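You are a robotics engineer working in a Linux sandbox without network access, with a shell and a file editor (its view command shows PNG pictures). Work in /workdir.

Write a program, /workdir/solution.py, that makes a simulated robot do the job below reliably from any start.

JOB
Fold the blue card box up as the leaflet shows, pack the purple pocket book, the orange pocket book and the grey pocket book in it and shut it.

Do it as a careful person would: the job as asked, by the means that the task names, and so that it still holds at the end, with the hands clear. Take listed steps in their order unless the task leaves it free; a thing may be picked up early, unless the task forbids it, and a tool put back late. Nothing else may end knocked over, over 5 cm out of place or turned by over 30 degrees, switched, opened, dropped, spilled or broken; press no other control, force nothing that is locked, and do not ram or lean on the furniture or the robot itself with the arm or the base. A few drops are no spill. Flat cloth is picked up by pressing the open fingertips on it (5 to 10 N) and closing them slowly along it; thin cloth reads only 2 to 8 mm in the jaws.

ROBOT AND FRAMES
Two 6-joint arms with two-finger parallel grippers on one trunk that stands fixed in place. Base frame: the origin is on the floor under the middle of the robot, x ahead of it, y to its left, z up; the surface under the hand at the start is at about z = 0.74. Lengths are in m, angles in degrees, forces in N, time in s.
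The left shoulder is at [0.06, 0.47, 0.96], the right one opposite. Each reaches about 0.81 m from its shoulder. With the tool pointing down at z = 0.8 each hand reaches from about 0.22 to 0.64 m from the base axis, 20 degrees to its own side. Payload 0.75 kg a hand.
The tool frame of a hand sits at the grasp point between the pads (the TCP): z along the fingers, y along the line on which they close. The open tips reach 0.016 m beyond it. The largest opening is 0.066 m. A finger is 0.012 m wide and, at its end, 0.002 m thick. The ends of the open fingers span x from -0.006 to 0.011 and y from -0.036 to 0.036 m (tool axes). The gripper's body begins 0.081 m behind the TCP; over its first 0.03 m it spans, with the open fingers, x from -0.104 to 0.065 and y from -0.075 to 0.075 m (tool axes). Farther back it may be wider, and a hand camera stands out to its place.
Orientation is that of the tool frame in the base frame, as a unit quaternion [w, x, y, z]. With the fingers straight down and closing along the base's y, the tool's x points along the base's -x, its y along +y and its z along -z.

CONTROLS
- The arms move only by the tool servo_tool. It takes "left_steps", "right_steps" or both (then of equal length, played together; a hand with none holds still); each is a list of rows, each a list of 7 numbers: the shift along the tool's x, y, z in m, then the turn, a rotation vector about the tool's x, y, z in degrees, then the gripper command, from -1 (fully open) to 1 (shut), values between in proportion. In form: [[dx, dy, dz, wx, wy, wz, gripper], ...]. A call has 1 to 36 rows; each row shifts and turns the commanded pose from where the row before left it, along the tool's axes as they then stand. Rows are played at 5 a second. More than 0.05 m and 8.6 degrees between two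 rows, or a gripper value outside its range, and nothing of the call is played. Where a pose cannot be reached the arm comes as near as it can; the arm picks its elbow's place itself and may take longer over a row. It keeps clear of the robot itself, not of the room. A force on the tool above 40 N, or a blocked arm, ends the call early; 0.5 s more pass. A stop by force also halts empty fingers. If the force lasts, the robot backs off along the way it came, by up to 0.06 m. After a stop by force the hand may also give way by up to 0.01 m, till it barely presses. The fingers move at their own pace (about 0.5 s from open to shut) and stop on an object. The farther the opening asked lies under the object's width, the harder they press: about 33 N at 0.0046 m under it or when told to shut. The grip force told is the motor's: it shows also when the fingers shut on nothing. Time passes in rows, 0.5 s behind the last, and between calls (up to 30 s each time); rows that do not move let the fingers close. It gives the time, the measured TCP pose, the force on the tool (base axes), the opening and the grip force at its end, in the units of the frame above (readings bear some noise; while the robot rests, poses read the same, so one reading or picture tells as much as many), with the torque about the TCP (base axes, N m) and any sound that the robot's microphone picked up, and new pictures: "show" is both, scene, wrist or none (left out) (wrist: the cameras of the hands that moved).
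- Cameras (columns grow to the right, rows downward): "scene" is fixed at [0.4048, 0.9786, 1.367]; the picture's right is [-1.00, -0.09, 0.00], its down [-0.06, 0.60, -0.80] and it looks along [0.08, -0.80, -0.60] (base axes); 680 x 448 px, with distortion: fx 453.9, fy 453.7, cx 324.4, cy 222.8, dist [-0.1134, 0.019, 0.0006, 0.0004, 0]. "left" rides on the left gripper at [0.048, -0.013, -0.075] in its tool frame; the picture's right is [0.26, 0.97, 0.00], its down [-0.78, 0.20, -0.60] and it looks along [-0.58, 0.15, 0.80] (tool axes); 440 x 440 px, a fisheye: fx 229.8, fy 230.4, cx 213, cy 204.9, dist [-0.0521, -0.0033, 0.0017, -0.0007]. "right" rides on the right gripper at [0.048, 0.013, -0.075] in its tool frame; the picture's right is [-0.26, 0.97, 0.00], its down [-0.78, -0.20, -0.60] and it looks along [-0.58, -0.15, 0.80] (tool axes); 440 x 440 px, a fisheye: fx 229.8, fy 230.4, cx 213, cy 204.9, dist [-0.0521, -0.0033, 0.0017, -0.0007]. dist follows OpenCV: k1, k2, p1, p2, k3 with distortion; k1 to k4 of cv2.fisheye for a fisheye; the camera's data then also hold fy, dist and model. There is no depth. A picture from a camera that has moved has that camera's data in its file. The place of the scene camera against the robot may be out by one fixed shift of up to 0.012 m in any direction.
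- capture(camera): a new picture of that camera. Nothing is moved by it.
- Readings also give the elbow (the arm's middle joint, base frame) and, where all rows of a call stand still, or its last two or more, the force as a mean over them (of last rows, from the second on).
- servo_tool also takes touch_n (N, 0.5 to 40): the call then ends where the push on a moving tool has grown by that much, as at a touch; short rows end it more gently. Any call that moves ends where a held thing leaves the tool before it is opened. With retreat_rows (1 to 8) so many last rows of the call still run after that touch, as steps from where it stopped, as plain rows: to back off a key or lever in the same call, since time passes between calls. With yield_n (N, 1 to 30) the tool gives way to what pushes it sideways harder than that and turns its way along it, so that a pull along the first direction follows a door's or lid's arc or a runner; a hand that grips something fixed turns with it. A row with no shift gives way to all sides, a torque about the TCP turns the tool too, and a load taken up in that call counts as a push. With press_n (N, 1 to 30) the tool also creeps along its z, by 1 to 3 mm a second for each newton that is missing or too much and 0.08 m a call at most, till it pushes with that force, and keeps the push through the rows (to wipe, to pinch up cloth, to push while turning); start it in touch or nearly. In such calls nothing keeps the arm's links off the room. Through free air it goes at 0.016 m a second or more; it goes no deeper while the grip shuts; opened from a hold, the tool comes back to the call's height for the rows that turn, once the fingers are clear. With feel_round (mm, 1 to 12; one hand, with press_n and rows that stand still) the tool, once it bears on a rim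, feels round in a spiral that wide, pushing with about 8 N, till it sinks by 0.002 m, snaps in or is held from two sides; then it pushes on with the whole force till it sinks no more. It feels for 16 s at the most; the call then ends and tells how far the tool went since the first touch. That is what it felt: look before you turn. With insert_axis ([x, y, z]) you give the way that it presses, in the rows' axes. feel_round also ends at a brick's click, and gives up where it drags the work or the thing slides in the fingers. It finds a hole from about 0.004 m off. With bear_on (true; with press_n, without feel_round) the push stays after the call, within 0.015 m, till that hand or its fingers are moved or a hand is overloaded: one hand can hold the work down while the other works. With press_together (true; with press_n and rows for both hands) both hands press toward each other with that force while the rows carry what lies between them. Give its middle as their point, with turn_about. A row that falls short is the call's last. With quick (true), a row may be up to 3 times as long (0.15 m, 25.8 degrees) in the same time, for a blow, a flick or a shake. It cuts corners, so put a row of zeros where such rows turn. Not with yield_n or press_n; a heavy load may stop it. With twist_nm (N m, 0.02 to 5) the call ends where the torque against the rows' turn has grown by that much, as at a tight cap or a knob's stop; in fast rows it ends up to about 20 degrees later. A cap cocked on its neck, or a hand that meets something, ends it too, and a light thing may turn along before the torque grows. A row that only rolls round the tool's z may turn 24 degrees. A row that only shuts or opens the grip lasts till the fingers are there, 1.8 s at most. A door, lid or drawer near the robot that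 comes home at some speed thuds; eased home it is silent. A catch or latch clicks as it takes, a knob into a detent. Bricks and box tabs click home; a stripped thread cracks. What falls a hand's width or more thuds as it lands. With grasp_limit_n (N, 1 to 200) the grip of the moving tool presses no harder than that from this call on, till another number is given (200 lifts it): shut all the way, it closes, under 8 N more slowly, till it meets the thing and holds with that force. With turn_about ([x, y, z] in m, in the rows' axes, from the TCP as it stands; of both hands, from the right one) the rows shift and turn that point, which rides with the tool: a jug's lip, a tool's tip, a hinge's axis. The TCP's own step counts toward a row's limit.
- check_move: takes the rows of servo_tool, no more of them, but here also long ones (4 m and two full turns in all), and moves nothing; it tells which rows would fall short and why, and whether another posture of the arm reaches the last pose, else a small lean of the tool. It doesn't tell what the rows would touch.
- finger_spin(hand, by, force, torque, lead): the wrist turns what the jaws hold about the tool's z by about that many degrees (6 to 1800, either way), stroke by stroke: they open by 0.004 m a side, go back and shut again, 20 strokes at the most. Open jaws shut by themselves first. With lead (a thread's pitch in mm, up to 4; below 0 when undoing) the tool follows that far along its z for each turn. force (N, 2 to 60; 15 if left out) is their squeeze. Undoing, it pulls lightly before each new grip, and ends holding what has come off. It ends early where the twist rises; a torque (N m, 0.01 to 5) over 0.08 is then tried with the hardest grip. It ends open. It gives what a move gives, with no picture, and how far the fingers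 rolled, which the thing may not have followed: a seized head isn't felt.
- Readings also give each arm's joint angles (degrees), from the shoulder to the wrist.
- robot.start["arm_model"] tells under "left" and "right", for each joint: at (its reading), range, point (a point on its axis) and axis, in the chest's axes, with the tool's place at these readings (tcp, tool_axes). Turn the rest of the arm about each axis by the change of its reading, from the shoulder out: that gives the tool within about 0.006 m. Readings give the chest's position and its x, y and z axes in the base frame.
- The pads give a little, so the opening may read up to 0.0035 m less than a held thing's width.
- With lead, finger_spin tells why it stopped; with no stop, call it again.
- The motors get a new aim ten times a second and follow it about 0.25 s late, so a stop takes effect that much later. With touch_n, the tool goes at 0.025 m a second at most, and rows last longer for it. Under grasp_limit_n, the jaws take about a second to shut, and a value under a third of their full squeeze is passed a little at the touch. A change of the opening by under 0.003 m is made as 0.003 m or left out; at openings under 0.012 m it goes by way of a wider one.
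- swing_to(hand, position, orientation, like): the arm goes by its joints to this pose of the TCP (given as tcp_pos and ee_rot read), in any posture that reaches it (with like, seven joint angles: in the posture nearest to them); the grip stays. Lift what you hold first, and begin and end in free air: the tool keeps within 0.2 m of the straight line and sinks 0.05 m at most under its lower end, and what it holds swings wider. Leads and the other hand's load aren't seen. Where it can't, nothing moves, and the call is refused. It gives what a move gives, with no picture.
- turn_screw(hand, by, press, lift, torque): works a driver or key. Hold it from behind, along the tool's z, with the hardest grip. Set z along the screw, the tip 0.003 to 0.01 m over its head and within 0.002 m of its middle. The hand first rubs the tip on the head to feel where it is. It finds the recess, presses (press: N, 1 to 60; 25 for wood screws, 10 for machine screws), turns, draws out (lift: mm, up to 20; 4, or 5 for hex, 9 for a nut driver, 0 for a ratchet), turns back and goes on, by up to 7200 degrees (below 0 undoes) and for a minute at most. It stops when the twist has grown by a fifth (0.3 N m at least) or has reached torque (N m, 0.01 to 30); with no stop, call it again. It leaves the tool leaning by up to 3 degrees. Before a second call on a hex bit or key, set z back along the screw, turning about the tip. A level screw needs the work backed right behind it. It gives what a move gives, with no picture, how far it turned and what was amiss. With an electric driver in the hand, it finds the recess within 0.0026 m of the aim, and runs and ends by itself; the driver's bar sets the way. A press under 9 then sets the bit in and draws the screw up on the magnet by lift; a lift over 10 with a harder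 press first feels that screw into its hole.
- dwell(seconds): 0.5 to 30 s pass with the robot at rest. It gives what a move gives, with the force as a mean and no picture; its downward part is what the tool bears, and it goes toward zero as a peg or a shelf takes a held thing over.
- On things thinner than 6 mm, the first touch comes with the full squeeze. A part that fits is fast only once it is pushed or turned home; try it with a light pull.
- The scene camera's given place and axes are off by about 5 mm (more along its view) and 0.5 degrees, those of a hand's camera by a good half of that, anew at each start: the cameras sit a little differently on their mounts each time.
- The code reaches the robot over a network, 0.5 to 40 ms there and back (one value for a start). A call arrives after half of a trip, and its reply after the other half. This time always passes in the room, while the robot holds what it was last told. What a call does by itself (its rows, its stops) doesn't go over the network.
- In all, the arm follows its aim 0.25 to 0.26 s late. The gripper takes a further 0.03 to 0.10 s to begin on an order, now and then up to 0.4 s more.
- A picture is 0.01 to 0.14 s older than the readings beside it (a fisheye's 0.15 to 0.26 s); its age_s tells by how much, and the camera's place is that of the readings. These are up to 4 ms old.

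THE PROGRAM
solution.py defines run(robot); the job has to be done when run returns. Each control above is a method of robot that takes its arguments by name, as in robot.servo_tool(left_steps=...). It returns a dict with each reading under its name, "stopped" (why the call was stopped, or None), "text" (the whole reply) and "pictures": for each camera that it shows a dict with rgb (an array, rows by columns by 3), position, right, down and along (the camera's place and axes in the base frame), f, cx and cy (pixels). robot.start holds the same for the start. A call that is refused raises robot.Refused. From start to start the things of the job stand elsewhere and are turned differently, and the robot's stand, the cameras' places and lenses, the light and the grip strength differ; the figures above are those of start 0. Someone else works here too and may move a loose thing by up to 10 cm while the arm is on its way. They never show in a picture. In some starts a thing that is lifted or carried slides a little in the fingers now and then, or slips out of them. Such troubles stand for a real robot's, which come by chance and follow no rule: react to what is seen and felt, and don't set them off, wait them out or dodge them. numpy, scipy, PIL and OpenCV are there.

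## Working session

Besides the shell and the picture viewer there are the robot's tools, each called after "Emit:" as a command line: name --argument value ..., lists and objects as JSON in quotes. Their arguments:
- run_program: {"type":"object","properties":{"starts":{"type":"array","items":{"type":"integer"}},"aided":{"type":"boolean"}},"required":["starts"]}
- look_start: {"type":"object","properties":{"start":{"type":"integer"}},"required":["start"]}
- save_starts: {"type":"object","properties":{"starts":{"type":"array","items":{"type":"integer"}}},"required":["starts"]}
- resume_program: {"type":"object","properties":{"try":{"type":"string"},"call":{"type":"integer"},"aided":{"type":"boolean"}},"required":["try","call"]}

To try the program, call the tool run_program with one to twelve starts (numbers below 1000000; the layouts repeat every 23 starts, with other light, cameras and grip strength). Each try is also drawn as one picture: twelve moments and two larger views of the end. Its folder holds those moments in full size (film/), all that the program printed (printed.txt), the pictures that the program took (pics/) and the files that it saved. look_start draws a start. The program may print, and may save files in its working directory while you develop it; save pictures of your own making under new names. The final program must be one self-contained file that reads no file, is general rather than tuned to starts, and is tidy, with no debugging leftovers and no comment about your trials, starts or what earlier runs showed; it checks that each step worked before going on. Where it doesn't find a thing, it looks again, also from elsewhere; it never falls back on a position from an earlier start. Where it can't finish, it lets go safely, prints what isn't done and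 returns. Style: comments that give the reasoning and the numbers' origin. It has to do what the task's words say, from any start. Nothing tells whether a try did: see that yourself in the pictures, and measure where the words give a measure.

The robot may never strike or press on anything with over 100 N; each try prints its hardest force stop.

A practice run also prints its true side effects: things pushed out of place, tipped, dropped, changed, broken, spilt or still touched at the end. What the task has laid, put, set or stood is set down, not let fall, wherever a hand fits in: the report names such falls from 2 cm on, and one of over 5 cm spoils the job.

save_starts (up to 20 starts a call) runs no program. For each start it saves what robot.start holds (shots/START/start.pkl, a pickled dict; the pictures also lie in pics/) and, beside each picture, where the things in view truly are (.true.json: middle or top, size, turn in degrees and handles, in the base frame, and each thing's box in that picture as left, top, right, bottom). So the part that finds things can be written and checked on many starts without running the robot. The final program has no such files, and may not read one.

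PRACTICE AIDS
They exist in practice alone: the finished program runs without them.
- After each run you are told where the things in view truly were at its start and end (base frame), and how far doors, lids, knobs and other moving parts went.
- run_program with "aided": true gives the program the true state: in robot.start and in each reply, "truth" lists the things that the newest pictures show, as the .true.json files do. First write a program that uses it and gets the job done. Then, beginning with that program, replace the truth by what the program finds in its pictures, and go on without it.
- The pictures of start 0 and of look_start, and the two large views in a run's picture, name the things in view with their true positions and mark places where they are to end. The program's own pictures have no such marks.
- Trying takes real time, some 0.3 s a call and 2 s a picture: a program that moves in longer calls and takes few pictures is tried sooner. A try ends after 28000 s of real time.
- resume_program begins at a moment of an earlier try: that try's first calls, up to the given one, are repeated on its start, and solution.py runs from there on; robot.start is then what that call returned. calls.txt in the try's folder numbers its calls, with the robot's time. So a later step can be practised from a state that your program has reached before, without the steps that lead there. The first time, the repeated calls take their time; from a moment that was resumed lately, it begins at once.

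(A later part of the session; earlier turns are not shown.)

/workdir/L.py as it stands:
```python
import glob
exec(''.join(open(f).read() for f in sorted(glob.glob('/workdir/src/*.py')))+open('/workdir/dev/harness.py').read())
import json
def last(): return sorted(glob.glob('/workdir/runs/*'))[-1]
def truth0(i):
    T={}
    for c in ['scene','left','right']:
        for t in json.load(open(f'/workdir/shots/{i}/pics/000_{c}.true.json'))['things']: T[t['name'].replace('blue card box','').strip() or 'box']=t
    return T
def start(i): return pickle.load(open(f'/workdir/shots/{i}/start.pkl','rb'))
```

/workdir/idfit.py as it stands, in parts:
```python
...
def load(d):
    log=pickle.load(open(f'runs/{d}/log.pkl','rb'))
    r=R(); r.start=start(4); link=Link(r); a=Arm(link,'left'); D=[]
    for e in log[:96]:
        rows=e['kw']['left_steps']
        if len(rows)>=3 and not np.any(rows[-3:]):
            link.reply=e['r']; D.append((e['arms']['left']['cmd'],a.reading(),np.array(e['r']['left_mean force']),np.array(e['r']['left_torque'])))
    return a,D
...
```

```bash
cd /workdir && python3 -c "
from L import *
g=pickle.load(open(last()+'/log.pkl','rb'))
for e in g:
    if 86<=e['n']<=93:
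        r=e['r']; b=[t for t in r['truth'] if t['name']=='blue card box'][0]
        print(e['n'],e['control'],r['clock'],r['stopped'],r['left_opening'],r['left_grasp_force'],r['left_contact_force'],r['left_tcp_pos'],b['centre'],b['tilt'],[round(33*(1-x[6])) for x in e['kw'].get('left_steps',[])][:12])
print([(e['n'],e['r']['stopped'][:70]) for e in g if e['r']['stopped']])
"
```

```text
86 servo_tool 134.3 None 0.0362 0.0 [4.1, -6.1, 18.0] [0.4279, 0.1049, 0.7687] [0.404, 0.195, 0.741] 0 [38, 38, 38, 38, 38, 38, 38, 38, 38, 38, 38, 38]
87 servo_tool 136.8 None 0.0117 0.1 [2.6, -4.5, 23.0] [0.4255, 0.1134, 0.7599] [0.404, 0.195, 0.741] 0 [32, 28, 24, 20, 16, 12, 12]
88 dwell 140.3 None 0.0118 0.0 [2.3, -4.1, 23.4] [0.4256, 0.1134, 0.7599] [0.404, 0.195, 0.741] 0 []
89 servo_tool 143.0 None 0.0646 0.1 [1.2, -1.2, 8.4] [0.4297, 0.096, 0.7787] [0.404, 0.196, 0.741] 0 [12, 18, 24, 30, 36, 42, 48, 54, 60, 66]
90 servo_tool 145.2 None 0.066 0.1 [-6.2, 6.5, 0.5] [0.4342, 0.0767, 0.8281] [0.412, 0.163, 0.883] 53 [66, 66, 66, 66, 66, 66, 66, 66]Traceback (most recent call last):
  File "<string>", line 7, in <module>
    print(e['n'],e['control'],r['clock'],r['stopped'],r['left_opening'],r['left_grasp_force'],r['left_contact_force'],r['left_tcp_pos'],b['centre'],b['tilt'],[round(33*(1-x[6])) for x in e['kw'].get('left_steps',[])][:12])
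                              ~^^^^^^^^^
KeyError: 'clock'
```

```bash
cd /workdir && ls && cat src/10_base.py src/20_arm.py
```

```text
L.py
cam.py
dev
fin0.py
fin1.py
fit0.py
fit1.py
fit2.py
fit3.py
fit4.py
fit5.py
idfit.py
idfit2.py
idfit3.py
kfit.py
mk.py
o.py
o.sh
pics
runs
sheet.py
shots
solution.py
src
start0
v
import re

import cv2
import numpy as np
from scipy.ndimage import map_coordinates
from scipy.spatial.transform import Rotation

# Lengths are in mm and angles in degrees throughout; only the robot's calls use metres.
TABLE = 740.0
X, Y, Z = np.eye(3)


class Failed(Exception):
    """A step that did not work and cannot be repaired."""


class Stopped(Failed):
    """A move that the robot cut short."""


def vec(*values):
    return np.array(values, float)


def unit(v):
    return np.asarray(v, float) / np.linalg.norm(v)


def sin(a):
    return np.sin(np.radians(a))


def cos(a):
    return np.cos(np.radians(a))


def atan2(y, x):
    return np.degrees(np.arctan2(y, x))


def wrap(a):
    return (a + 180.0) % 360.0 - 180.0


def rot_x(a):
    c, s = cos(a), sin(a)
    return np.array([[1, 0, 0], [0, c, -s], [0, s, c]])


def rot_y(a):
    c, s = cos(a), sin(a)
    return np.array([[c, 0, s], [0, 1, 0], [-s, 0, c]])


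def rot_z(a):
    c, s = cos(a), sin(a)
    return np.array([[c, -s, 0], [s, c, 0], [0, 0, 1]])


def rot(turn):
    return cv2.Rodrigues(np.radians(np.asarray(turn, float)))[0]


def turn_of(R):
    return np.degrees(Rotation.from_matrix(R).as_rotvec())


def pose(R=np.eye(3), p=(0, 0, 0)):
    T = np.eye(4)
    T[:3, :3], T[:3, 3] = R, p
    return T


def inverse(T):
    return pose(T[:3, :3].T, -T[:3, :3].T @ T[:3, 3])


def apply(T, points):
    return np.asarray(points, float) @ T[:3, :3].T + T[:3, 3]


def about(point, R):
    """The turn R about a point."""
    return pose(R, point - R @ point)


def on_table(x, y, yaw):
    return pose(rot_z(yaw), (x, y, TABLE))


def yaw_of(T):
    return atan2(T[1, 0], T[0, 0])


def blend(A, B, u):
    turn = turn_of(A[:3, :3].T @ B[:3, :3])
    return pose(A[:3, :3] @ rot(turn * u), A[:3, 3] + (B[:3, 3] - A[:3, 3]) * u)


def apart(A, B):
    """Distance and angle between two poses."""
    return np.linalg.norm(A[:3, 3] - B[:3, 3]), np.linalg.norm(turn_of(A[:3, :3].T @ B[:3, :3]))


def axes(z, y):
    """Orientation with the given z axis and, as nearly as may be, the given y axis."""
    z = unit(z)
    y = unit(np.asarray(y, float) - z * (z @ y))
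    return np.column_stack([np.cross(y, z), y, z])


def gauss_newton(residuals, x, rounds=5, robust=3.0):
    """Least squares on whitened residuals; those beyond `robust` sigma count less and less."""
    x = np.array(x, float)
    for n in range(rounds):
        e = residuals(x)
        J = np.column_stack([(residuals(x + d) - e) / 1e-3 for d in 1e-3 * np.eye(len(x))])
        w = 1 / (1 + (e / robust) ** 2) if n > 1 else np.ones(len(e))
        x -= np.linalg.solve(J.T @ (J * w[:, None]), J.T @ (w * e))
    return x


# ------------------------------------------------------------------------------------------ arms

# Link lengths and joint ranges as robot.start["arm_model"] gives them. The upper arm is cranked.
UPPER_ARM, CRANK, FOREARM, HAND = 305.85, 11.227, 300.0, 199.7
JOINT_MIN = vec(-175, -104, 2, -175, -105, -175)
JOINT_MAX = vec(175, 70, 178, 175, 126, 175)
WIDE = 66.0
# The middle of a fingertip's end in the tool frame, and the corner of it that the camera sees,
# which lies 1.8 mm outside the gripping face.
TIP = vec(2.3, 0, 16.5)
TIP_CORNER = vec(7.4, 1.8, 17.0)
# Friction makes each joint rest this far behind its command; at the shoulder it grows with the
# load. Shoulder and elbow also sag under the arm's weight (degrees, and degrees per N m).
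PLAY = vec(0.12, 0.05, 0.38, 0.2, 0.26, 0.2)
PLAY_PER_LOAD = vec(0, 0.09, 0, 0, 0, 0)
SAG_PER_LOAD = vec(0, 0.1, 0.1, 0.3, 0.3, 0)
GIVE = vec(0.5, 0.22, 0.25, 0.6, 0.6, 0)


class Arm:
    """One arm: its kinematics, the errors of its readings, and moves that allow for friction."""

    def __init__(self, link, name):
        self.link, self.name = link, name
        self.sign = 1 if name == "right" else -1
        self.shoulder = vec(60, -470 * self.sign, 960)
        self.offsets = np.zeros(6)      # true joint angles minus their readings
        self.bias = np.zeros((2, 6))    # lag not yet in the model, moving down and moving up
        self.heading = np.zeros(6)      # the way each joint last moved
        self.push = np.zeros(3)         # the force that the fingertips are to exert, in N
        self.opening = link.reply[name + "_opening"] * 1000
        self.aim = self.reading()       # the joint readings that the last row was to bring
        self.command = self.aim - self.lag(self.aim, self.heading)
        picture = link.robot.start["pictures"][name]
        self.given_mount = inverse(self.forward(self.reading())) @ Camera(picture).pose
        self.mount = self.given_mount

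    def chain(self, q):
        """The tool's pose, the elbow, the wrist and the six joint axes."""
        turret = rot_z(self.sign * q[0])
        elbow = self.shoulder + UPPER_ARM * (turret @ rot_y(q[1] + CRANK))[:, 2]
        forearm = turret @ rot_y(q[1] + q[2])
        wrist = elbow + FOREARM * forearm[:, 2]
        rolled = forearm @ rot_z(self.sign * q[3])
        R = rolled @ rot_y(q[4]) @ rot_z(self.sign * q[5])
        joint_axes = np.array([self.sign * Z, turret[:, 1], turret[:, 1],
                               self.sign * forearm[:, 2], rolled[:, 1], self.sign * R[:, 2]])
        return pose(R, wrist + HAND * R[:, 2]), elbow, wrist, joint_axes

    def forward(self, q):
        return self.chain(q)[0]

    def joints(self, T, near=None):
        """Joint angles for a tool pose, elbow up; None if it is too far away."""
        w = T[:3, 3] - HAND * T[:3, 2] - self.shoulder
        d = np.linalg.norm(w)
        if not 20 < d < UPPER_ARM + FOREARM - 0.1:
            return None
        yaw, slope = atan2(w[1], w[0]), atan2(np.hypot(w[0], w[1]), w[2])
        upper = slope - np.degrees(np.arccos((UPPER_ARM**2 + d * d - FOREARM**2) / (2 * UPPER_ARM * d)))
        fore = slope + np.degrees(np.arccos((FOREARM**2 + d * d - UPPER_ARM**2) / (2 * FOREARM * d)))
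        M = (rot_z(yaw) @ rot_y(fore)).T @ T[:3, :3]
        pitch = np.degrees(np.arccos(np.clip(M[2, 2], -1, 1)))
        roll, spin = self.sign * atan2(M[1, 2], M[0, 2]), self.sign * atan2(M[2, 1], -M[2, 0])
        first = [self.sign * yaw, upper - CRANK, fore - upper + CRANK]
        options = [vec(*first, roll, pitch, spin), vec(*first, roll + 180, -pitch, spin + 180)]
        if near is None:
            return options[0]
        return min((near + wrap(q - near) for q in options), key=lambda q: np.abs(q - near).sum())

    def reading(self):
        """The joint readings, sharpened with the TCP position, which is told more finely."""
        reply = self.link.reply
        q = np.delete(np.array(reply[self.name + "_joint angles"], float), 2)
        T, elbow, wrist, joint_axes = self.chain(q)
        pivots = np.array([self.shoulder, self.shoulder, elbow, wrist, wrist, wrist])
        J = np.radians(np.cross(joint_axes, T[:3, 3] - pivots)).T
        miss = np.array(reply[self.name + "_tcp_pos"]) * 1000 - T[:3, 3]
        return q + np.linalg.solve(J.T @ J + 4 * np.eye(6), J.T @ miss)

    def pose(self):
        """Where the tool truly is."""
        return self.forward(self.reading() + self.offsets)

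    def gap(self):
        return self.link.reply[self.name + "_opening"] * 1000

    def lag(self, q, heading):
        """Reading minus command for joints that came to rest moving the given way."""
        T, elbow, wrist, joint_axes = self.chain(q)
        pivots = np.array([self.shoulder, self.shoulder, elbow, wrist, wrist, wrist])
        contact = (joint_axes * np.cross(apply(T, TIP) - pivots, -self.push / 1000)).sum(1)
        load = np.zeros(6)
        # Upper arm, forearm and hand: rough masses in kg, their centres, the joints that bear them.
        for mass, centre, n in ((0.8, 0.3 * self.shoulder + 0.7 * elbow, 2),
                                (0.75, 0.45 * elbow + 0.55 * wrist, 3),
                                (0.9, wrist + T[:3, :3] @ vec(-20, 0, 80), 6)):
            load[:n] += (joint_axes * np.cross(centre - pivots, -0.00981 * mass * Z)).sum(1)[:n]
        bias = self.bias[0] * (1 - heading) / 2 + self.bias[1] * (1 + heading) / 2
        return SAG_PER_LOAD * load + GIVE * contact - heading * (PLAY + PLAY_PER_LOAD * np.abs(load + contact)) + bias

    def commands(self, stops, speed, turn_speed):
        """Joint and grip commands that take the true tool through (pose, opening) stops.

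        Speeds are per row."""
        here, steps = self.forward(self.aim + self.offsets), []
        for goal, opening in stops:
            self.opening = self.opening if opening is None else opening
            distance, angle = apart(here, goal)
            count = int(max(1, np.ceil(distance / speed - 0.01), np.ceil(angle / turn_speed - 0.01)))
            for n in range(1, count + 1):
                q = self.joints(blend(here, goal, n / count), self.aim + self.offsets)
                if q is None:
                    raise Failed("a pose is out of the %s arm's reach" % self.name)
                change = q - self.offsets - self.aim
                # A joint that has next to nothing to do stays put, held by its friction.
                moves = np.abs(change) > 0.05
                self.heading = np.where(moves, np.sign(change), self.heading)
                self.aim = self.aim + change * moves
                steps.append((self.aim - self.lag(self.aim, self.heading), self.grip()))
            here = goal
        return steps

    def grip(self):
        return float(np.clip(1 - 2 * self.opening / WIDE, -1, 1))

    def rows_to(self, command, grip):
        step = inverse(self.forward(self.command)) @ self.forward(command)
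        self.command = command
        shift, turn = step[:3, 3] / 1000, turn_of(step[:3, :3])
        parts = int(max(1, np.ceil(np.linalg.norm(shift) / 0.049), np.ceil(np.linalg.norm(turn) / 8.5)))
        return [[float(v) for v in (*np.round([*rot(turn * n / parts).T @ shift, *turn], 7) / parts, grip)]
                for n in range(parts)]

    def follow(self, stops, speed=30.0, turn_speed=6.0, rest=0, push=(0, 0, 0), **options):
        """Play a path through (pose, opening) stops while the fingertips push with a force."""
        self.push = np.asarray(push, float)
        steps = self.commands(stops, speed, turn_speed)
        steps += steps[-1:] * rest
        while steps:
            rows, done = [], []
            for count, step in enumerate(steps):
                if len(rows) > 33:
                    break
                rows += self.rows_to(*step)
                done += [count + 1] * (len(rows) - len(done))
            reply = self.link.call("servo_tool", **{self.name + "_steps": rows}, **options)
            stopped = reply["stopped"]
            if not stopped and "out of reach" in reply["text"]:
                self.aim = self.reading()
                self.command = self.aim - self.lag(self.aim, self.heading)
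                raise Stopped("the %s arm fell short of a pose" % self.name)
            if stopped:
                # The robot then takes the measured pose as its command. Card that slides off a
                # finger also ends a call, which does no harm: the path goes on from that row.
                self.command = self.reading()
                if "left the tool" not in stopped:
                    self.aim = self.command
                    raise Stopped("the %s arm was %s" % (self.name, stopped))
                row = re.search(r"row (\d+)", stopped)
                done = done[:int(row.group(1))] if row else done
            steps = steps[done[-1]:]

    def learn_lag(self):
        """After a move through free air, what is left of the error belongs to the lag."""
        q = self.reading()
        left = np.clip(q - self.command - self.lag(q, self.heading), -0.5, 0.5)
        for j, way in enumerate(self.heading):
            if way:
                self.bias[int(way > 0), j] += 0.6 * left[j]
                self.bias[int(way < 0), j] += 0.15 * left[j]
        self.aim = q

    def move(self, goal, opening=None, within=None, **options):
        """Go straight to a pose; with `within`, correct until the fingertips are that near."""
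        # The last stretch is slow, or the joints overshoot and stick anywhere within their play.
        here = self.forward(self.aim + self.offsets)
        distance, angle = apart(here, goal)
        share = 1 / max(distance / 3, angle / 0.7, 1)
        ease = [(blend(here, goal, 1 - n * share), opening) for n in (4, 1) if n * share < 1]
        self.follow(ease + [(goal, opening)], **options)
        self.learn_lag()
        for _ in range(4 if within else 0):
            if np.linalg.norm(apply(self.pose(), TIP) - apply(goal, TIP)) < within:
                break
            self.follow([(goal, None)])
            self.learn_lag()

    def here(self):
        """The pose that the last move was to bring."""
        return self.forward(self.aim + self.offsets)

    def rise(self, height, opening=None):
        """Go straight up until the fingertips are at least this far over the table."""
        here = self.here()
        self.follow([(pose(p=Z * max(0, TABLE + height - apply(here, TIP)[2])) @ here, opening)])

    def travel(self, goal, opening=None):
        """Swing to a pose joint by joint, the fingertips never below the lower end of the way."""
        here = self.here()
        start, end = self.aim + self.offsets, self.joints(goal)
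        if end is None:
            raise Failed("a pose is out of the %s arm's reach" % self.name)
        floor = min(apply(here, TIP)[2], apply(goal, TIP)[2])
        way = [self.forward(start + (end - start) * u) for u in np.linspace(0, 1, 101)]
        stops = [here]
        for T in way:
            T = pose(p=Z * max(0, floor - apply(T, TIP)[2])) @ T
            distance, angle = apart(stops[-1], T)
            if distance > 35 or angle > 5.5:
                stops.append(T)
        self.follow([(T, opening) for T in stops[1:] + [goal]], speed=48, turn_speed=8.4)

    def look(self):
        """A picture from the hand's camera, placed where the calibration puts it."""
        # The picture is up to 0.26 s old, so the arm first comes fully to rest.
        reply = self.link.call("servo_tool", show="wrist", **{self.name + "_steps": [[0.0] * 6 + [self.grip()]]})
        camera = Camera(reply["pictures"][self.name])
        camera.joints = self.reading()
        camera.opening = reply[self.name + "_opening"] * 1000
        camera.pose = self.pose() @ self.mount
        return camera


class Link:
    """The robot's calls, keeping the latest readings."""

    def __init__(self, robot):
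        self.robot, self.reply = robot, robot.start

    def call(self, control, **arguments):
        reply = getattr(self.robot, control)(**arguments)
        self.reply = {**self.reply, **reply}
        return reply
```

```bash
cd /workdir && cat src/30_cam.py src/35_box.py dev/harness.py dev/job0.py dev/e14.py
```

```text
# --------------------------------------------------------------------------------------- cameras

class Camera:
    """A picture together with the camera that took it."""

    def __init__(self, picture):
        self.rgb = np.asarray(picture["rgb"], np.float32)
        u, _, v = np.linalg.svd(np.column_stack([picture[k] for k in ("right", "down", "along")]))
        self.pose = pose(u @ v, np.array(picture["position"]) * 1000)
        self.focal = vec(picture["f"], picture.get("fy", picture["f"]))
        self.centre = vec(picture["cx"], picture["cy"])
        self.dist = np.r_[picture.get("dist", []), np.zeros(5)]
        self.fisheye = picture.get("model") == "fisheye"

    def project(self, points, T=None):
        T = self.pose if T is None else T
        x, y, z = np.moveaxis((np.asarray(points, float) - T[:3, 3]) @ T[:3, :3], -1, 0)
        k = self.dist
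        if self.fisheye:
            r = np.hypot(x, y) + 1e-9
            t = np.minimum(np.arctan2(r, z), 1.5)
            t2 = t * t
            s = t * (1 + t2 * (k[0] + t2 * (k[1] + t2 * (k[2] + t2 * k[3])))) / r
            u, v = x * s, y * s
        else:
            x, y = x / np.maximum(z, 1.0), y / np.maximum(z, 1.0)
            r2 = np.minimum(x * x + y * y, 2.0)
            s = 1 + r2 * (k[0] + r2 * (k[1] + r2 * k[4]))
            u = x * s + 2 * k[2] * x * y + k[3] * (r2 + 2 * x * x)
            v = y * s + k[2] * (r2 + 2 * y * y) + 2 * k[3] * x * y
        return np.stack([u, v], -1) * self.focal + self.centre

    def sample(self, image, pixels):
        return map_coordinates(image, [pixels[..., 1], pixels[..., 0]], order=1)

    def plan_view(self, frame, low, high, step):
        """The picture laid on the xy plane of a frame; rows run along y, columns along x."""
        gx, gy = np.meshgrid(np.arange(low[0], high[0], step), np.arange(low[1], high[1], step))
        pixels = self.project(apply(frame, np.stack([gx, gy, 0 * gx], -1))).astype(np.float32)
        return cv2.remap(self.rgb, pixels[..., 0], pixels[..., 1], cv2.INTER_LINEAR)


def blueness(rgb):
    """About +0.3 on the card, -0.35 on the wood and 0 on grey and black, in any light."""
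    return (rgb[..., 2] - rgb[..., 0]) / (rgb.sum(-1) + 20)


# ------------------------------------------------------------------------------- the box's model

def mirrored(half):
    return half + [(-x, y) for x, y in half[::-1]]


# Each panel of the flat blank: the panel it hangs on, the way out from its crease, the crease's
# distance from the box's middle, and its outline. All were measured in hand camera pictures.
PANELS = {
    "base": (None, None, 0, mirrored([(106.5, -64), (106.5, 64)])),
    "front wall": ("base", -Y, 64, mirrored([(106.2, -112.1), (106.2, -64)])),
    "wall top": ("front wall", -Y, 112.1, mirrored([(104.2, -118.9), (106.2, -112.1)])),
    "inner wall": ("wall top", -Y, 118.9, mirrored([(101, -165.3), (104.2, -118.9)])),
    "back wall": ("base", Y, 64, mirrored([(106.2, 64), (106.2, 112.1)])),
    "lid": ("back wall", Y, 112.1, mirrored([(102.2, 112.1), (102.2, 230)])),
    "lid flap": ("lid", Y, 230, mirrored([(96.3, 230), (86.3, 269.1)])),
}
for hand, sign in (("left", -1), ("right", 1)):
    for part, parent, outward, crease, outline in (
            ("side", "base", sign * X, 106.5, [(106.5, -60.8), (154.8, -60.8), (154.8, 60.8), (106.5, 60.8)]),
            ("front ear", hand + " side", -Y, 60.8,
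             [(109.8, -120.7), (143.5, -120.7), (153, -100), (153, -60.8), (109.8, -60.8)]),
            ("back ear", hand + " side", Y, 60.8, [(110, 60.8), (152.8, 60.8), (152.8, 95.3), (143.2, 116), (110, 116)]),
            ("lid wing", "lid", sign * X, 102, [(102, 117.5), (115, 122.4), (126.7, 134.7), (137.2, 151.8),
                                                (142, 164.5), (142, 207.8), (102, 222.8)])):
        PANELS[hand + " " + part] = (parent, outward, crease, [(sign * x, y) for x, y in outline[::sign]])


class Box:
    """Where the box lies and how far each crease is folded."""

    def __init__(self, place):
        self.place = place
        self.angles = dict.fromkeys(PANELS, 0.0)

    def frame(self, name):
        """Takes a panel's points from the flat blank to where they now are."""
        parent, outward, crease, _ = PANELS[name]
        if parent is None:
            return self.place
        fold = rot(np.cross(outward, Z) * self.angles[name])
        return self.frame(parent) @ about(outward * crease + Z * CARD / 2, fold)

    def crease(self, name, beside=(0, 0, 0)):
        """A frame on a crease: x out along the unfolded panel, z out of the card's inner face."""
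        parent, outward, crease, _ = PANELS[name]
        R = np.column_stack([outward, np.cross(Z, outward), Z])
        return self.frame(parent) @ pose(R, outward * crease + Z * CARD / 2 + beside)


def depth(name):
    """From a panel's crease to its far edge."""
    _, outward, crease, outline = PANELS[name]
    return (np.array(outline) @ outward[:2]).max() - crease


# ---- dev harness
import pickle, traceback, base64, zlib, time
np.set_printoptions(precision=2,suppress=True,linewidth=170)
LOG=[];OUT=[];STATES={}
def say(*a): OUT.append('#%d '%Link.n+' '.join(str(x) for x in a))
Link.n=0
_call=Link.call
def _logged(self,control,**kw):
    r=_call(self,control,**kw); Link.n+=1
    LOG.append(dict(n=Link.n,control=control,kw=kw,r=r,arms={k:dict(off=a.offsets,mount=a.mount,cmd=a.command,all=pickle.loads(pickle.dumps({k:v for k,v in a.__dict__.items() if k!='link'}))) for k,a in getattr(self,'arms',{}).items()}))
    return r
Link.call=_logged
_ai=Arm.__init__
def _arm_init(self,link,name):
    _ai(self,link,name); link.__dict__.setdefault('arms',{})[name]=self
Arm.__init__=_arm_init
def tru(link):
    return {t['name'].replace('blue card box','').strip() or 'box':t for t in link.reply.get('truth',[])}
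SHORT={'left side':'LS','right side':'RS','left front ear':'LFE','right front ear':'RFE','left back ear':'LBE','right back ear':'RBE','front wall':'FW','wall top':'WT','inner wall':'IW','back wall':'BW','lid':'LID','lid flap':'FL','left lid wing':'LW','right lid wing':'RW'}
def angles(link):
    T=tru(link); s=' '.join('%s=%g'%(v,T[k]['now']) for k,v in SHORT.items() if k in T and abs(T[k]['now'])>0.4)
    b=T.get('box')
    return s+(' | box %s %g tilt %s'%(b['centre'],b['yaw'],b.get('tilt')) if b else ' | no box')
def checkpoint(name,link,**extra):
    STATES[name]=dict(n=Link.n,arms={k:{a:b for a,b in v.__dict__.items() if a!='link'} for k,v in link.arms.items()},extra=extra)
    STATES[name]=pickle.loads(pickle.dumps(STATES[name])); say('checkpoint',name)
def restore(robot):
    S=pickle.loads(zlib.decompress(base64.b64decode(RESUME))); link=Link(robot); Link.n=S['n']; link.arms={}
    for k,d in S['arms'].items():
        a=Arm.__new__(Arm); a.push=np.zeros(3); a.__dict__.update(d); a.link=link; link.arms[k]=a; a.__dict__.setdefault('aim',a.reading())
    return link,S['extra']
def run(robot):
    try: main(robot)
    except Exception: say(traceback.format_exc()); print('EXC')
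    pickle.dump(LOG,open('log.pkl','wb')); pickle.dump(STATES,open('states.pkl','wb')); open('out.txt','w').write('\n'.join(OUT)+'\n')
def rep(arm,box,tag,show='none'):
    g=float(np.clip(1-2*arm.opening/WIDE,-1,1))
    if show!='none': arm.link.call('servo_tool',show=show,**{arm.name+'_steps':[[0.]*6+[g]]})
    r=arm.link.reply; T=inverse(box)@arm.pose(); o=r[arm.name+'_opening']*1000
    f=lambda v:np.round(v,1)
    say(tag,'tips',f(apply(T,TIP+(0,-o/2,0))),f(apply(T,TIP+(0,o/2,0))),'open %.1f'%o,r[arm.name+'_grasp_force'],'F',np.round(box[:3,:3].T@r.get(arm.name+'_mean force') if 'mean force' in r['text'] else box[:3,:3].T@r[arm.name+'_contact_force']),angles(arm.link), r['text'][r['text'].find('sound'):][:60] if 'sound' in r['text'] else '')
def tbox(link,box,ref):
    t=tru(link)['box']; return on_table(*(box[:2,3]+np.array(t['centre'][:2])*1000-ref),yaw_of(box))

FLAT={}
def true_box(link,box):
    """dev: the box state from the truth"""
    T=tru(link); P=[];Q=[]
    for k in PANELS:
        if k in T: box.angles[k]=T[k]['now']
    box.place=np.eye(4)
    for k,t in T.items():
        if k in CENTRES: P.append(apply(box.frame(k if k!='box' else 'base'),CENTRES[k])[:2]); Q.append(np.array(t['centre'][:2])*1000)
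    P=np.array(P);Q=np.array(Q);p=P-P.mean(0);q=Q-Q.mean(0)
    yaw=atan2((p[:,0]*q[:,1]-p[:,1]*q[:,0]).sum(),(p*q).sum())
    box.place=on_table(*(Q.mean(0)-rot_z(yaw)[:2,:2]@P.mean(0)),yaw)
    return box
CENTRES={'front wall': (0.3, -88.6, 1.5), 'wall top': (0.1, -115.8, 1.5), 'inner wall': (-0.2, -143.0, 1.5), 'back wall': (-0.0, 87.6, 1.5), 'lid': (0.1, 171.2, 1.5), 'lid flap': (-0.2, 249.3, 1.5), 'left side': (-130.4, -0.2, 1.5), 'left front ear': (-130.7, -90.1, 1.5), 'left back ear': (-130.4, 87.4, 1.5), 'left lid wing': (-119.7, 174.1, 1.5), 'box': (0.0, 0.0, 1.5)}
for _k,_v in list(CENTRES.items()):
    if _k.startswith('left'): CENTRES['right'+_k[4:]]=(-_v[0],_v[1],_v[2])
BODY = np.array([(x, y, z) for x in (-104, 65) for y in (-30, 30) for z in (-70, -111)] + [(x*(7+25*u), y*(36+39*u), 16-97*u) for x in (-1,1) for y in (-1,1) for u in (0,.25,.5,.75,1)] + [(x, y, -230) for x in (-40, 40) for y in (-40, 40)], float)
def ease(arm, poses):
    """How much room the arm has left at the tightest of these poses; below 0 it cannot do them."""
    room, last = np.inf, None
    for T in poses:
        q = arm.joints(T, last)
        if q is None:
            return -100.0
        body = apply(T, BODY)
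        slab = np.maximum(body[:, 0] - 175, body[:, 2] - 840).min()
        room, last = min(room, *(q - JOINT_MIN), *(JOINT_MAX - q), q[4] - 12, q[2] - 20, slab - 5), q
    return room

class Again(Exception): pass
def again(f):
    def g(self,*a,**k):
        for n in range(4):
            try: return f(self,*a,**k)
            except Again: self.see()
            except Stopped as e:
                say(e); self.arm.rise(40,WIDE); self.arm.rise(100); self.see()
    return g
class Job:
    def __init__(self, link, arm, box):
        self.link, self.arm, self.box = link, arm, box
    def see(self, *names):
        self.link.call('capture',camera='scene'); true_box(self.link,self.box)
    def rep(self,C,tag): rep(self.arm,C,tag)
    def choose(self, options, poses):
        arm=self.arm
        def merit(option):
            way=poses(option); room=ease(arm,way)
            return room if room<8 else min(room,25)+10-np.abs(arm.joints(way[0])-arm.aim).max()/36
        best=max(options,key=merit)
        if merit(best)<0:
            g=np.arange(-150,151,15); ways=[poses(o) for o in options]
            for sh in sorted((vec(x,y,0) for x in g for y in g),key=np.linalg.norm):
                if any(ease(arm,(pose(p=sh)@T for T in way))>9 for way in ways):
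                    self.drag(pose(p=sh)@self.box.place,10); raise Again()
            raise Failed('out of reach')
        return best
    def over(self,T,opening,height=100):
        arm=self.arm
        if apart(arm.here(),T)[1]>25 or np.linalg.norm((arm.here()-T)[:2,3])>25:
            arm.rise(height); arm.travel(pose(p=Z*(TABLE+height-apply(T,TIP)[2]))@T,opening)
    @again
    def stroke(self,name,goal,far=46,length=None):
        arm,box=self.arm,self.box; Lf=length or depth(name); th=box.angles[name]
        C=box.crease(name); d=min(far,WIDE-5-max(0,Lf*cos(th))-1.5*sin(th)); h=Lf*sin(th); top=45 if th<42 else 35
        if name=='front wall':
            top=45; d=min(d,WIDE-3-apply(inverse(C)@box.frame('inner wall'),(0,-165.3,0))[0]); d=max(d,5)
        O=lambda phi: d*cos(phi)+Lf*np.sqrt(1-min(1,(h+d*sin(phi))/Lf)**2)-2.5*sin(phi)
        most=top+88+np.degrees(np.arcsin(min(1,(d*cos(top)-2.5*sin(top)-1.3)/Lf))); g=min(goal,most)
        end=max(12.5,(d*sin(g)+1.5+2.3*cos(g))/sin(g-top))
        def P(phi,o,up=0,drift=0,f=None):
            f=f or flip
            return C@tool_at((-d-1.8-drift,0,1.3+up),rot_y(-phi)@axes(-Z,f*X),TIP+(0,-f*(o/2+1.8),0))
        flip=self.choose((1,-1),lambda f:[P(0,WIDE,100,0,f)]+[P(a,WIDE,0,0,f) for a in np.linspace(0,top,5)]+[P(top,20,0,0,f)])
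        p0=-2.4 if h<6 else 0; F=vec(0,0,-22)
        self.over(P(p0,WIDE),WIDE)
        if name=='front wall' and th<10:
            arm.move(P(p0,WIDE,70,-14),WIDE); arm.move(P(p0,WIDE,5,-14),WIDE); arm.follow([(P(p0,WIDE,5,0),WIDE)],speed=3); self.rep(C,'nudged')
        elif apply(arm.here(),TIP)[2]>TABLE+h+15: arm.follow([(P(p0,WIDE,h+15),WIDE)])
        arm.move(P(p0,WIDE,4),WIDE,speed=15,within=1.0)
        arm.follow([(P(p0,WIDE),None)],speed=1.5)
        arm.follow([(P(p0,WIDE),None)],push=F)
        F=F-C[:3,0]*4; grip=max(O(top)-7,end,30,d*cos(top)+12); dr=0.1*top
        arm.follow([(P(p0,max(O(0),grip)),grip)],rest=3,push=F,grasp_limit_n=12)
        arm.follow([(P(phi,max(O(phi),grip),0,0.1*phi),None) for phi in np.linspace(0,top,31 if h<10 else 16 if th<42 else 8)],push=F)
        free=self.link.reply['left_grasp_force']<4; self.rep(C,'top d=%.1f O=%.1f'%(d,O(top)))
        if free and h>15 and grip>end+3:
            arm.follow([(P(top,o,0,dr),o) for o in np.arange(end,grip-3,4)[::-1]],push=F,rest=1,grasp_limit_n=25); self.rep(C,'closed g=%.0f end=%.1f'%(g,end))
        if h>15 or not free: self.link.call('dwell',seconds=6 if g==goal and free else 3)
        arm.follow([(P(top,arm.gap()+4,0,dr),None)]+[(P(top,min(WIDE,o+6),0,dr),o) for o in np.arange(WIDE,max(12,arm.gap()+3),-6)[::-1]],push=(0,0,-12))
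        if name=='front wall': arm.follow([(P(top,WIDE,0,dr)@pose(p=-Z*60),WIDE)],speed=15); arm.rise(105)
        else: arm.follow([(P(top,WIDE,20,dr),WIDE),(P(top/2,WIDE,50,dr),WIDE),(P(0,WIDE,70,dr),WIDE)],speed=20,turn_speed=8)
        say(angles(self.link))
        return g==goal and free and h>15 and end>12.5
    def flap(self,name,goal,**kw):
        for n in range(7):
            self.see()
            if self.box.angles[name]>0.664*(goal-14)-3 or self.stroke(name,goal,**kw): break
    @again
    def ear(self,name,goal,pitch):
        arm,box=self.arm,self.box; self.see()
        side,outward,crease,_=PANELS[name]; s=PANELS[side][1]; th=box.angles[name]; box.angles[side]=np.clip(box.angles[side],85,89)
        def G(a,up=0,p=0,f=None):
            f=f or flip; box.angles[name]=a
            T=inverse(box.place)@box.frame(name)@tool_at(s*(137+up)+outward*(crease+34)+Z*CARD/2,axes(-s,f*Z))
            return box.place@about(s*106.5+outward*64,rot(np.cross(outward,Z)*p))@T
        flip=self.choose((1,-1),lambda f:[G(th,60,0,f)]+[G(a,0,0,f) for a in np.linspace(th,goal,7)])
        self.over(G(th,60),24,90)
        arm.move(G(th,22),24,within=1.5); arm.follow([(G(th),None)],speed=8)
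        arm.follow([(G(th),0)],rest=2,grasp_limit_n=200); self.rep(box.place,'grip')
        arm.follow([(G(th+(goal-th)*u,0,pitch*u**.5),None) for u in np.linspace(0,1,26)[1:]]); self.rep(box.place,'turned')
        self.link.call('dwell',seconds=5)
        back=0.664*(goal-14) if goal>th else goal+13
        arm.follow([(G(goal+(back-goal)*u,0,pitch*(1-u)),None) for u in np.linspace(0,1,9)[1:]],turn_speed=8.4)
        arm.follow([(G(back),20)],rest=1); arm.follow([(G(back,50),None)]); say(angles(self.link))
    def drag(self,goal,force=15):
        arm,box=self.arm,self.box; self.see(); start=box.place
        def D(u,up=0,f=None): return blend(start,goal,u)@tool_at((0,0,CARD-0.2+up),rot_z(spin if f is None else f)@DOWN)
        spin=self.choose((0,180),lambda f:[D(0,100,f),D(0,0,f),D(.5,0,f),D(1,0,f)])
        self.over(D(0),WIDE); arm.move(D(0,4),WIDE); arm.follow([(D(0),None)],speed=2)
        arm.follow([(D(0),None),(D(1),None)],push=-Z*force+0.4*force*unit(goal[:3,3]-start[:3,3]),speed=8,turn_speed=3); self.rep(goal,'dragged')
        arm.follow([(D(1),None),(D(1,70),None)]); say('drag',goal[:2,3],yaw_of(goal),angles(self.link))
    @again
    def roll(self):
        arm,box=self.arm,self.box; self.see(); a=box.angles; t1,u0=a['front wall'],a['wall top']+a['inner wall']
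        def P(t,u,o=WIDE,up=0,r=39,f=None):
            f=f or flip; a['front wall']=t; a['wall top']=min(u,90); a['inner wall']=u-min(u,90)
            p=apply(box.frame('inner wall'),(0,-118.9-r,0))+Z*up
            return tool_at(p,box.place[:3,:3]@axes(-Z,f*Y),TIP+(0,f*o/2,0))
        flip=self.choose((1,-1),lambda f:[P(t1,u0,up=30,f=f),P(90,180,12,f=f)])
        self.over(P(t1,u0),WIDE,115); arm.move(P(t1,u0,up=12),WIDE,within=1.5); arm.follow([(P(t1,u0),None)],speed=4); self.rep(box.place,'touch')
        for t,u in ((t1+3,90),(t1+8,102),(72,97),(82,92),(93,86),(93,90),(92,102),(90,115),(90,135)):
            arm.follow([(P(t,u),None)],speed=4); self.rep(box.place,'push')
        for u,o in ((135,50),(135,38),(150,28),(165,19)):
            arm.follow([(P(90,u,o),o)],speed=5); self.rep(box.place,'pinch')
        arm.follow([(P(90,180,10,r=35),0)],rest=3); self.rep(box.place,'shut'); say(self.link.reply['text'][-200:])
        self.link.call('dwell',seconds=3)
        arm.follow([(P(90,180,10,r=35),24)],rest=2); self.rep(box.place,'open'); arm.rise(100)
def main(robot):
    link,ex=restore(robot); L=link.arms['left']; J=Job(link,L,Box(ex['box'])); a=J.box.angles
    J.drag(on_table(410,200,-74),10)
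    J.flap('left side',156); J.flap('right side',162)
    checkpoint('sides',link,box=J.box.place)
    for n in ('right front','right back','left back','left front'): J.ear(n+' ear',143,5 if 'back' in n else 3)
    checkpoint('ears',link,box=J.box.place)
    J.flap('wall top',124,length=53.2,far=40)
    checkpoint('inner',link,box=J.box.place)
    J.flap('front wall',90,length=49.5,far=20)
    checkpoint('front',link,box=J.box.place)
    J.roll()
    checkpoint('rolled',link,box=J.box.place)
```

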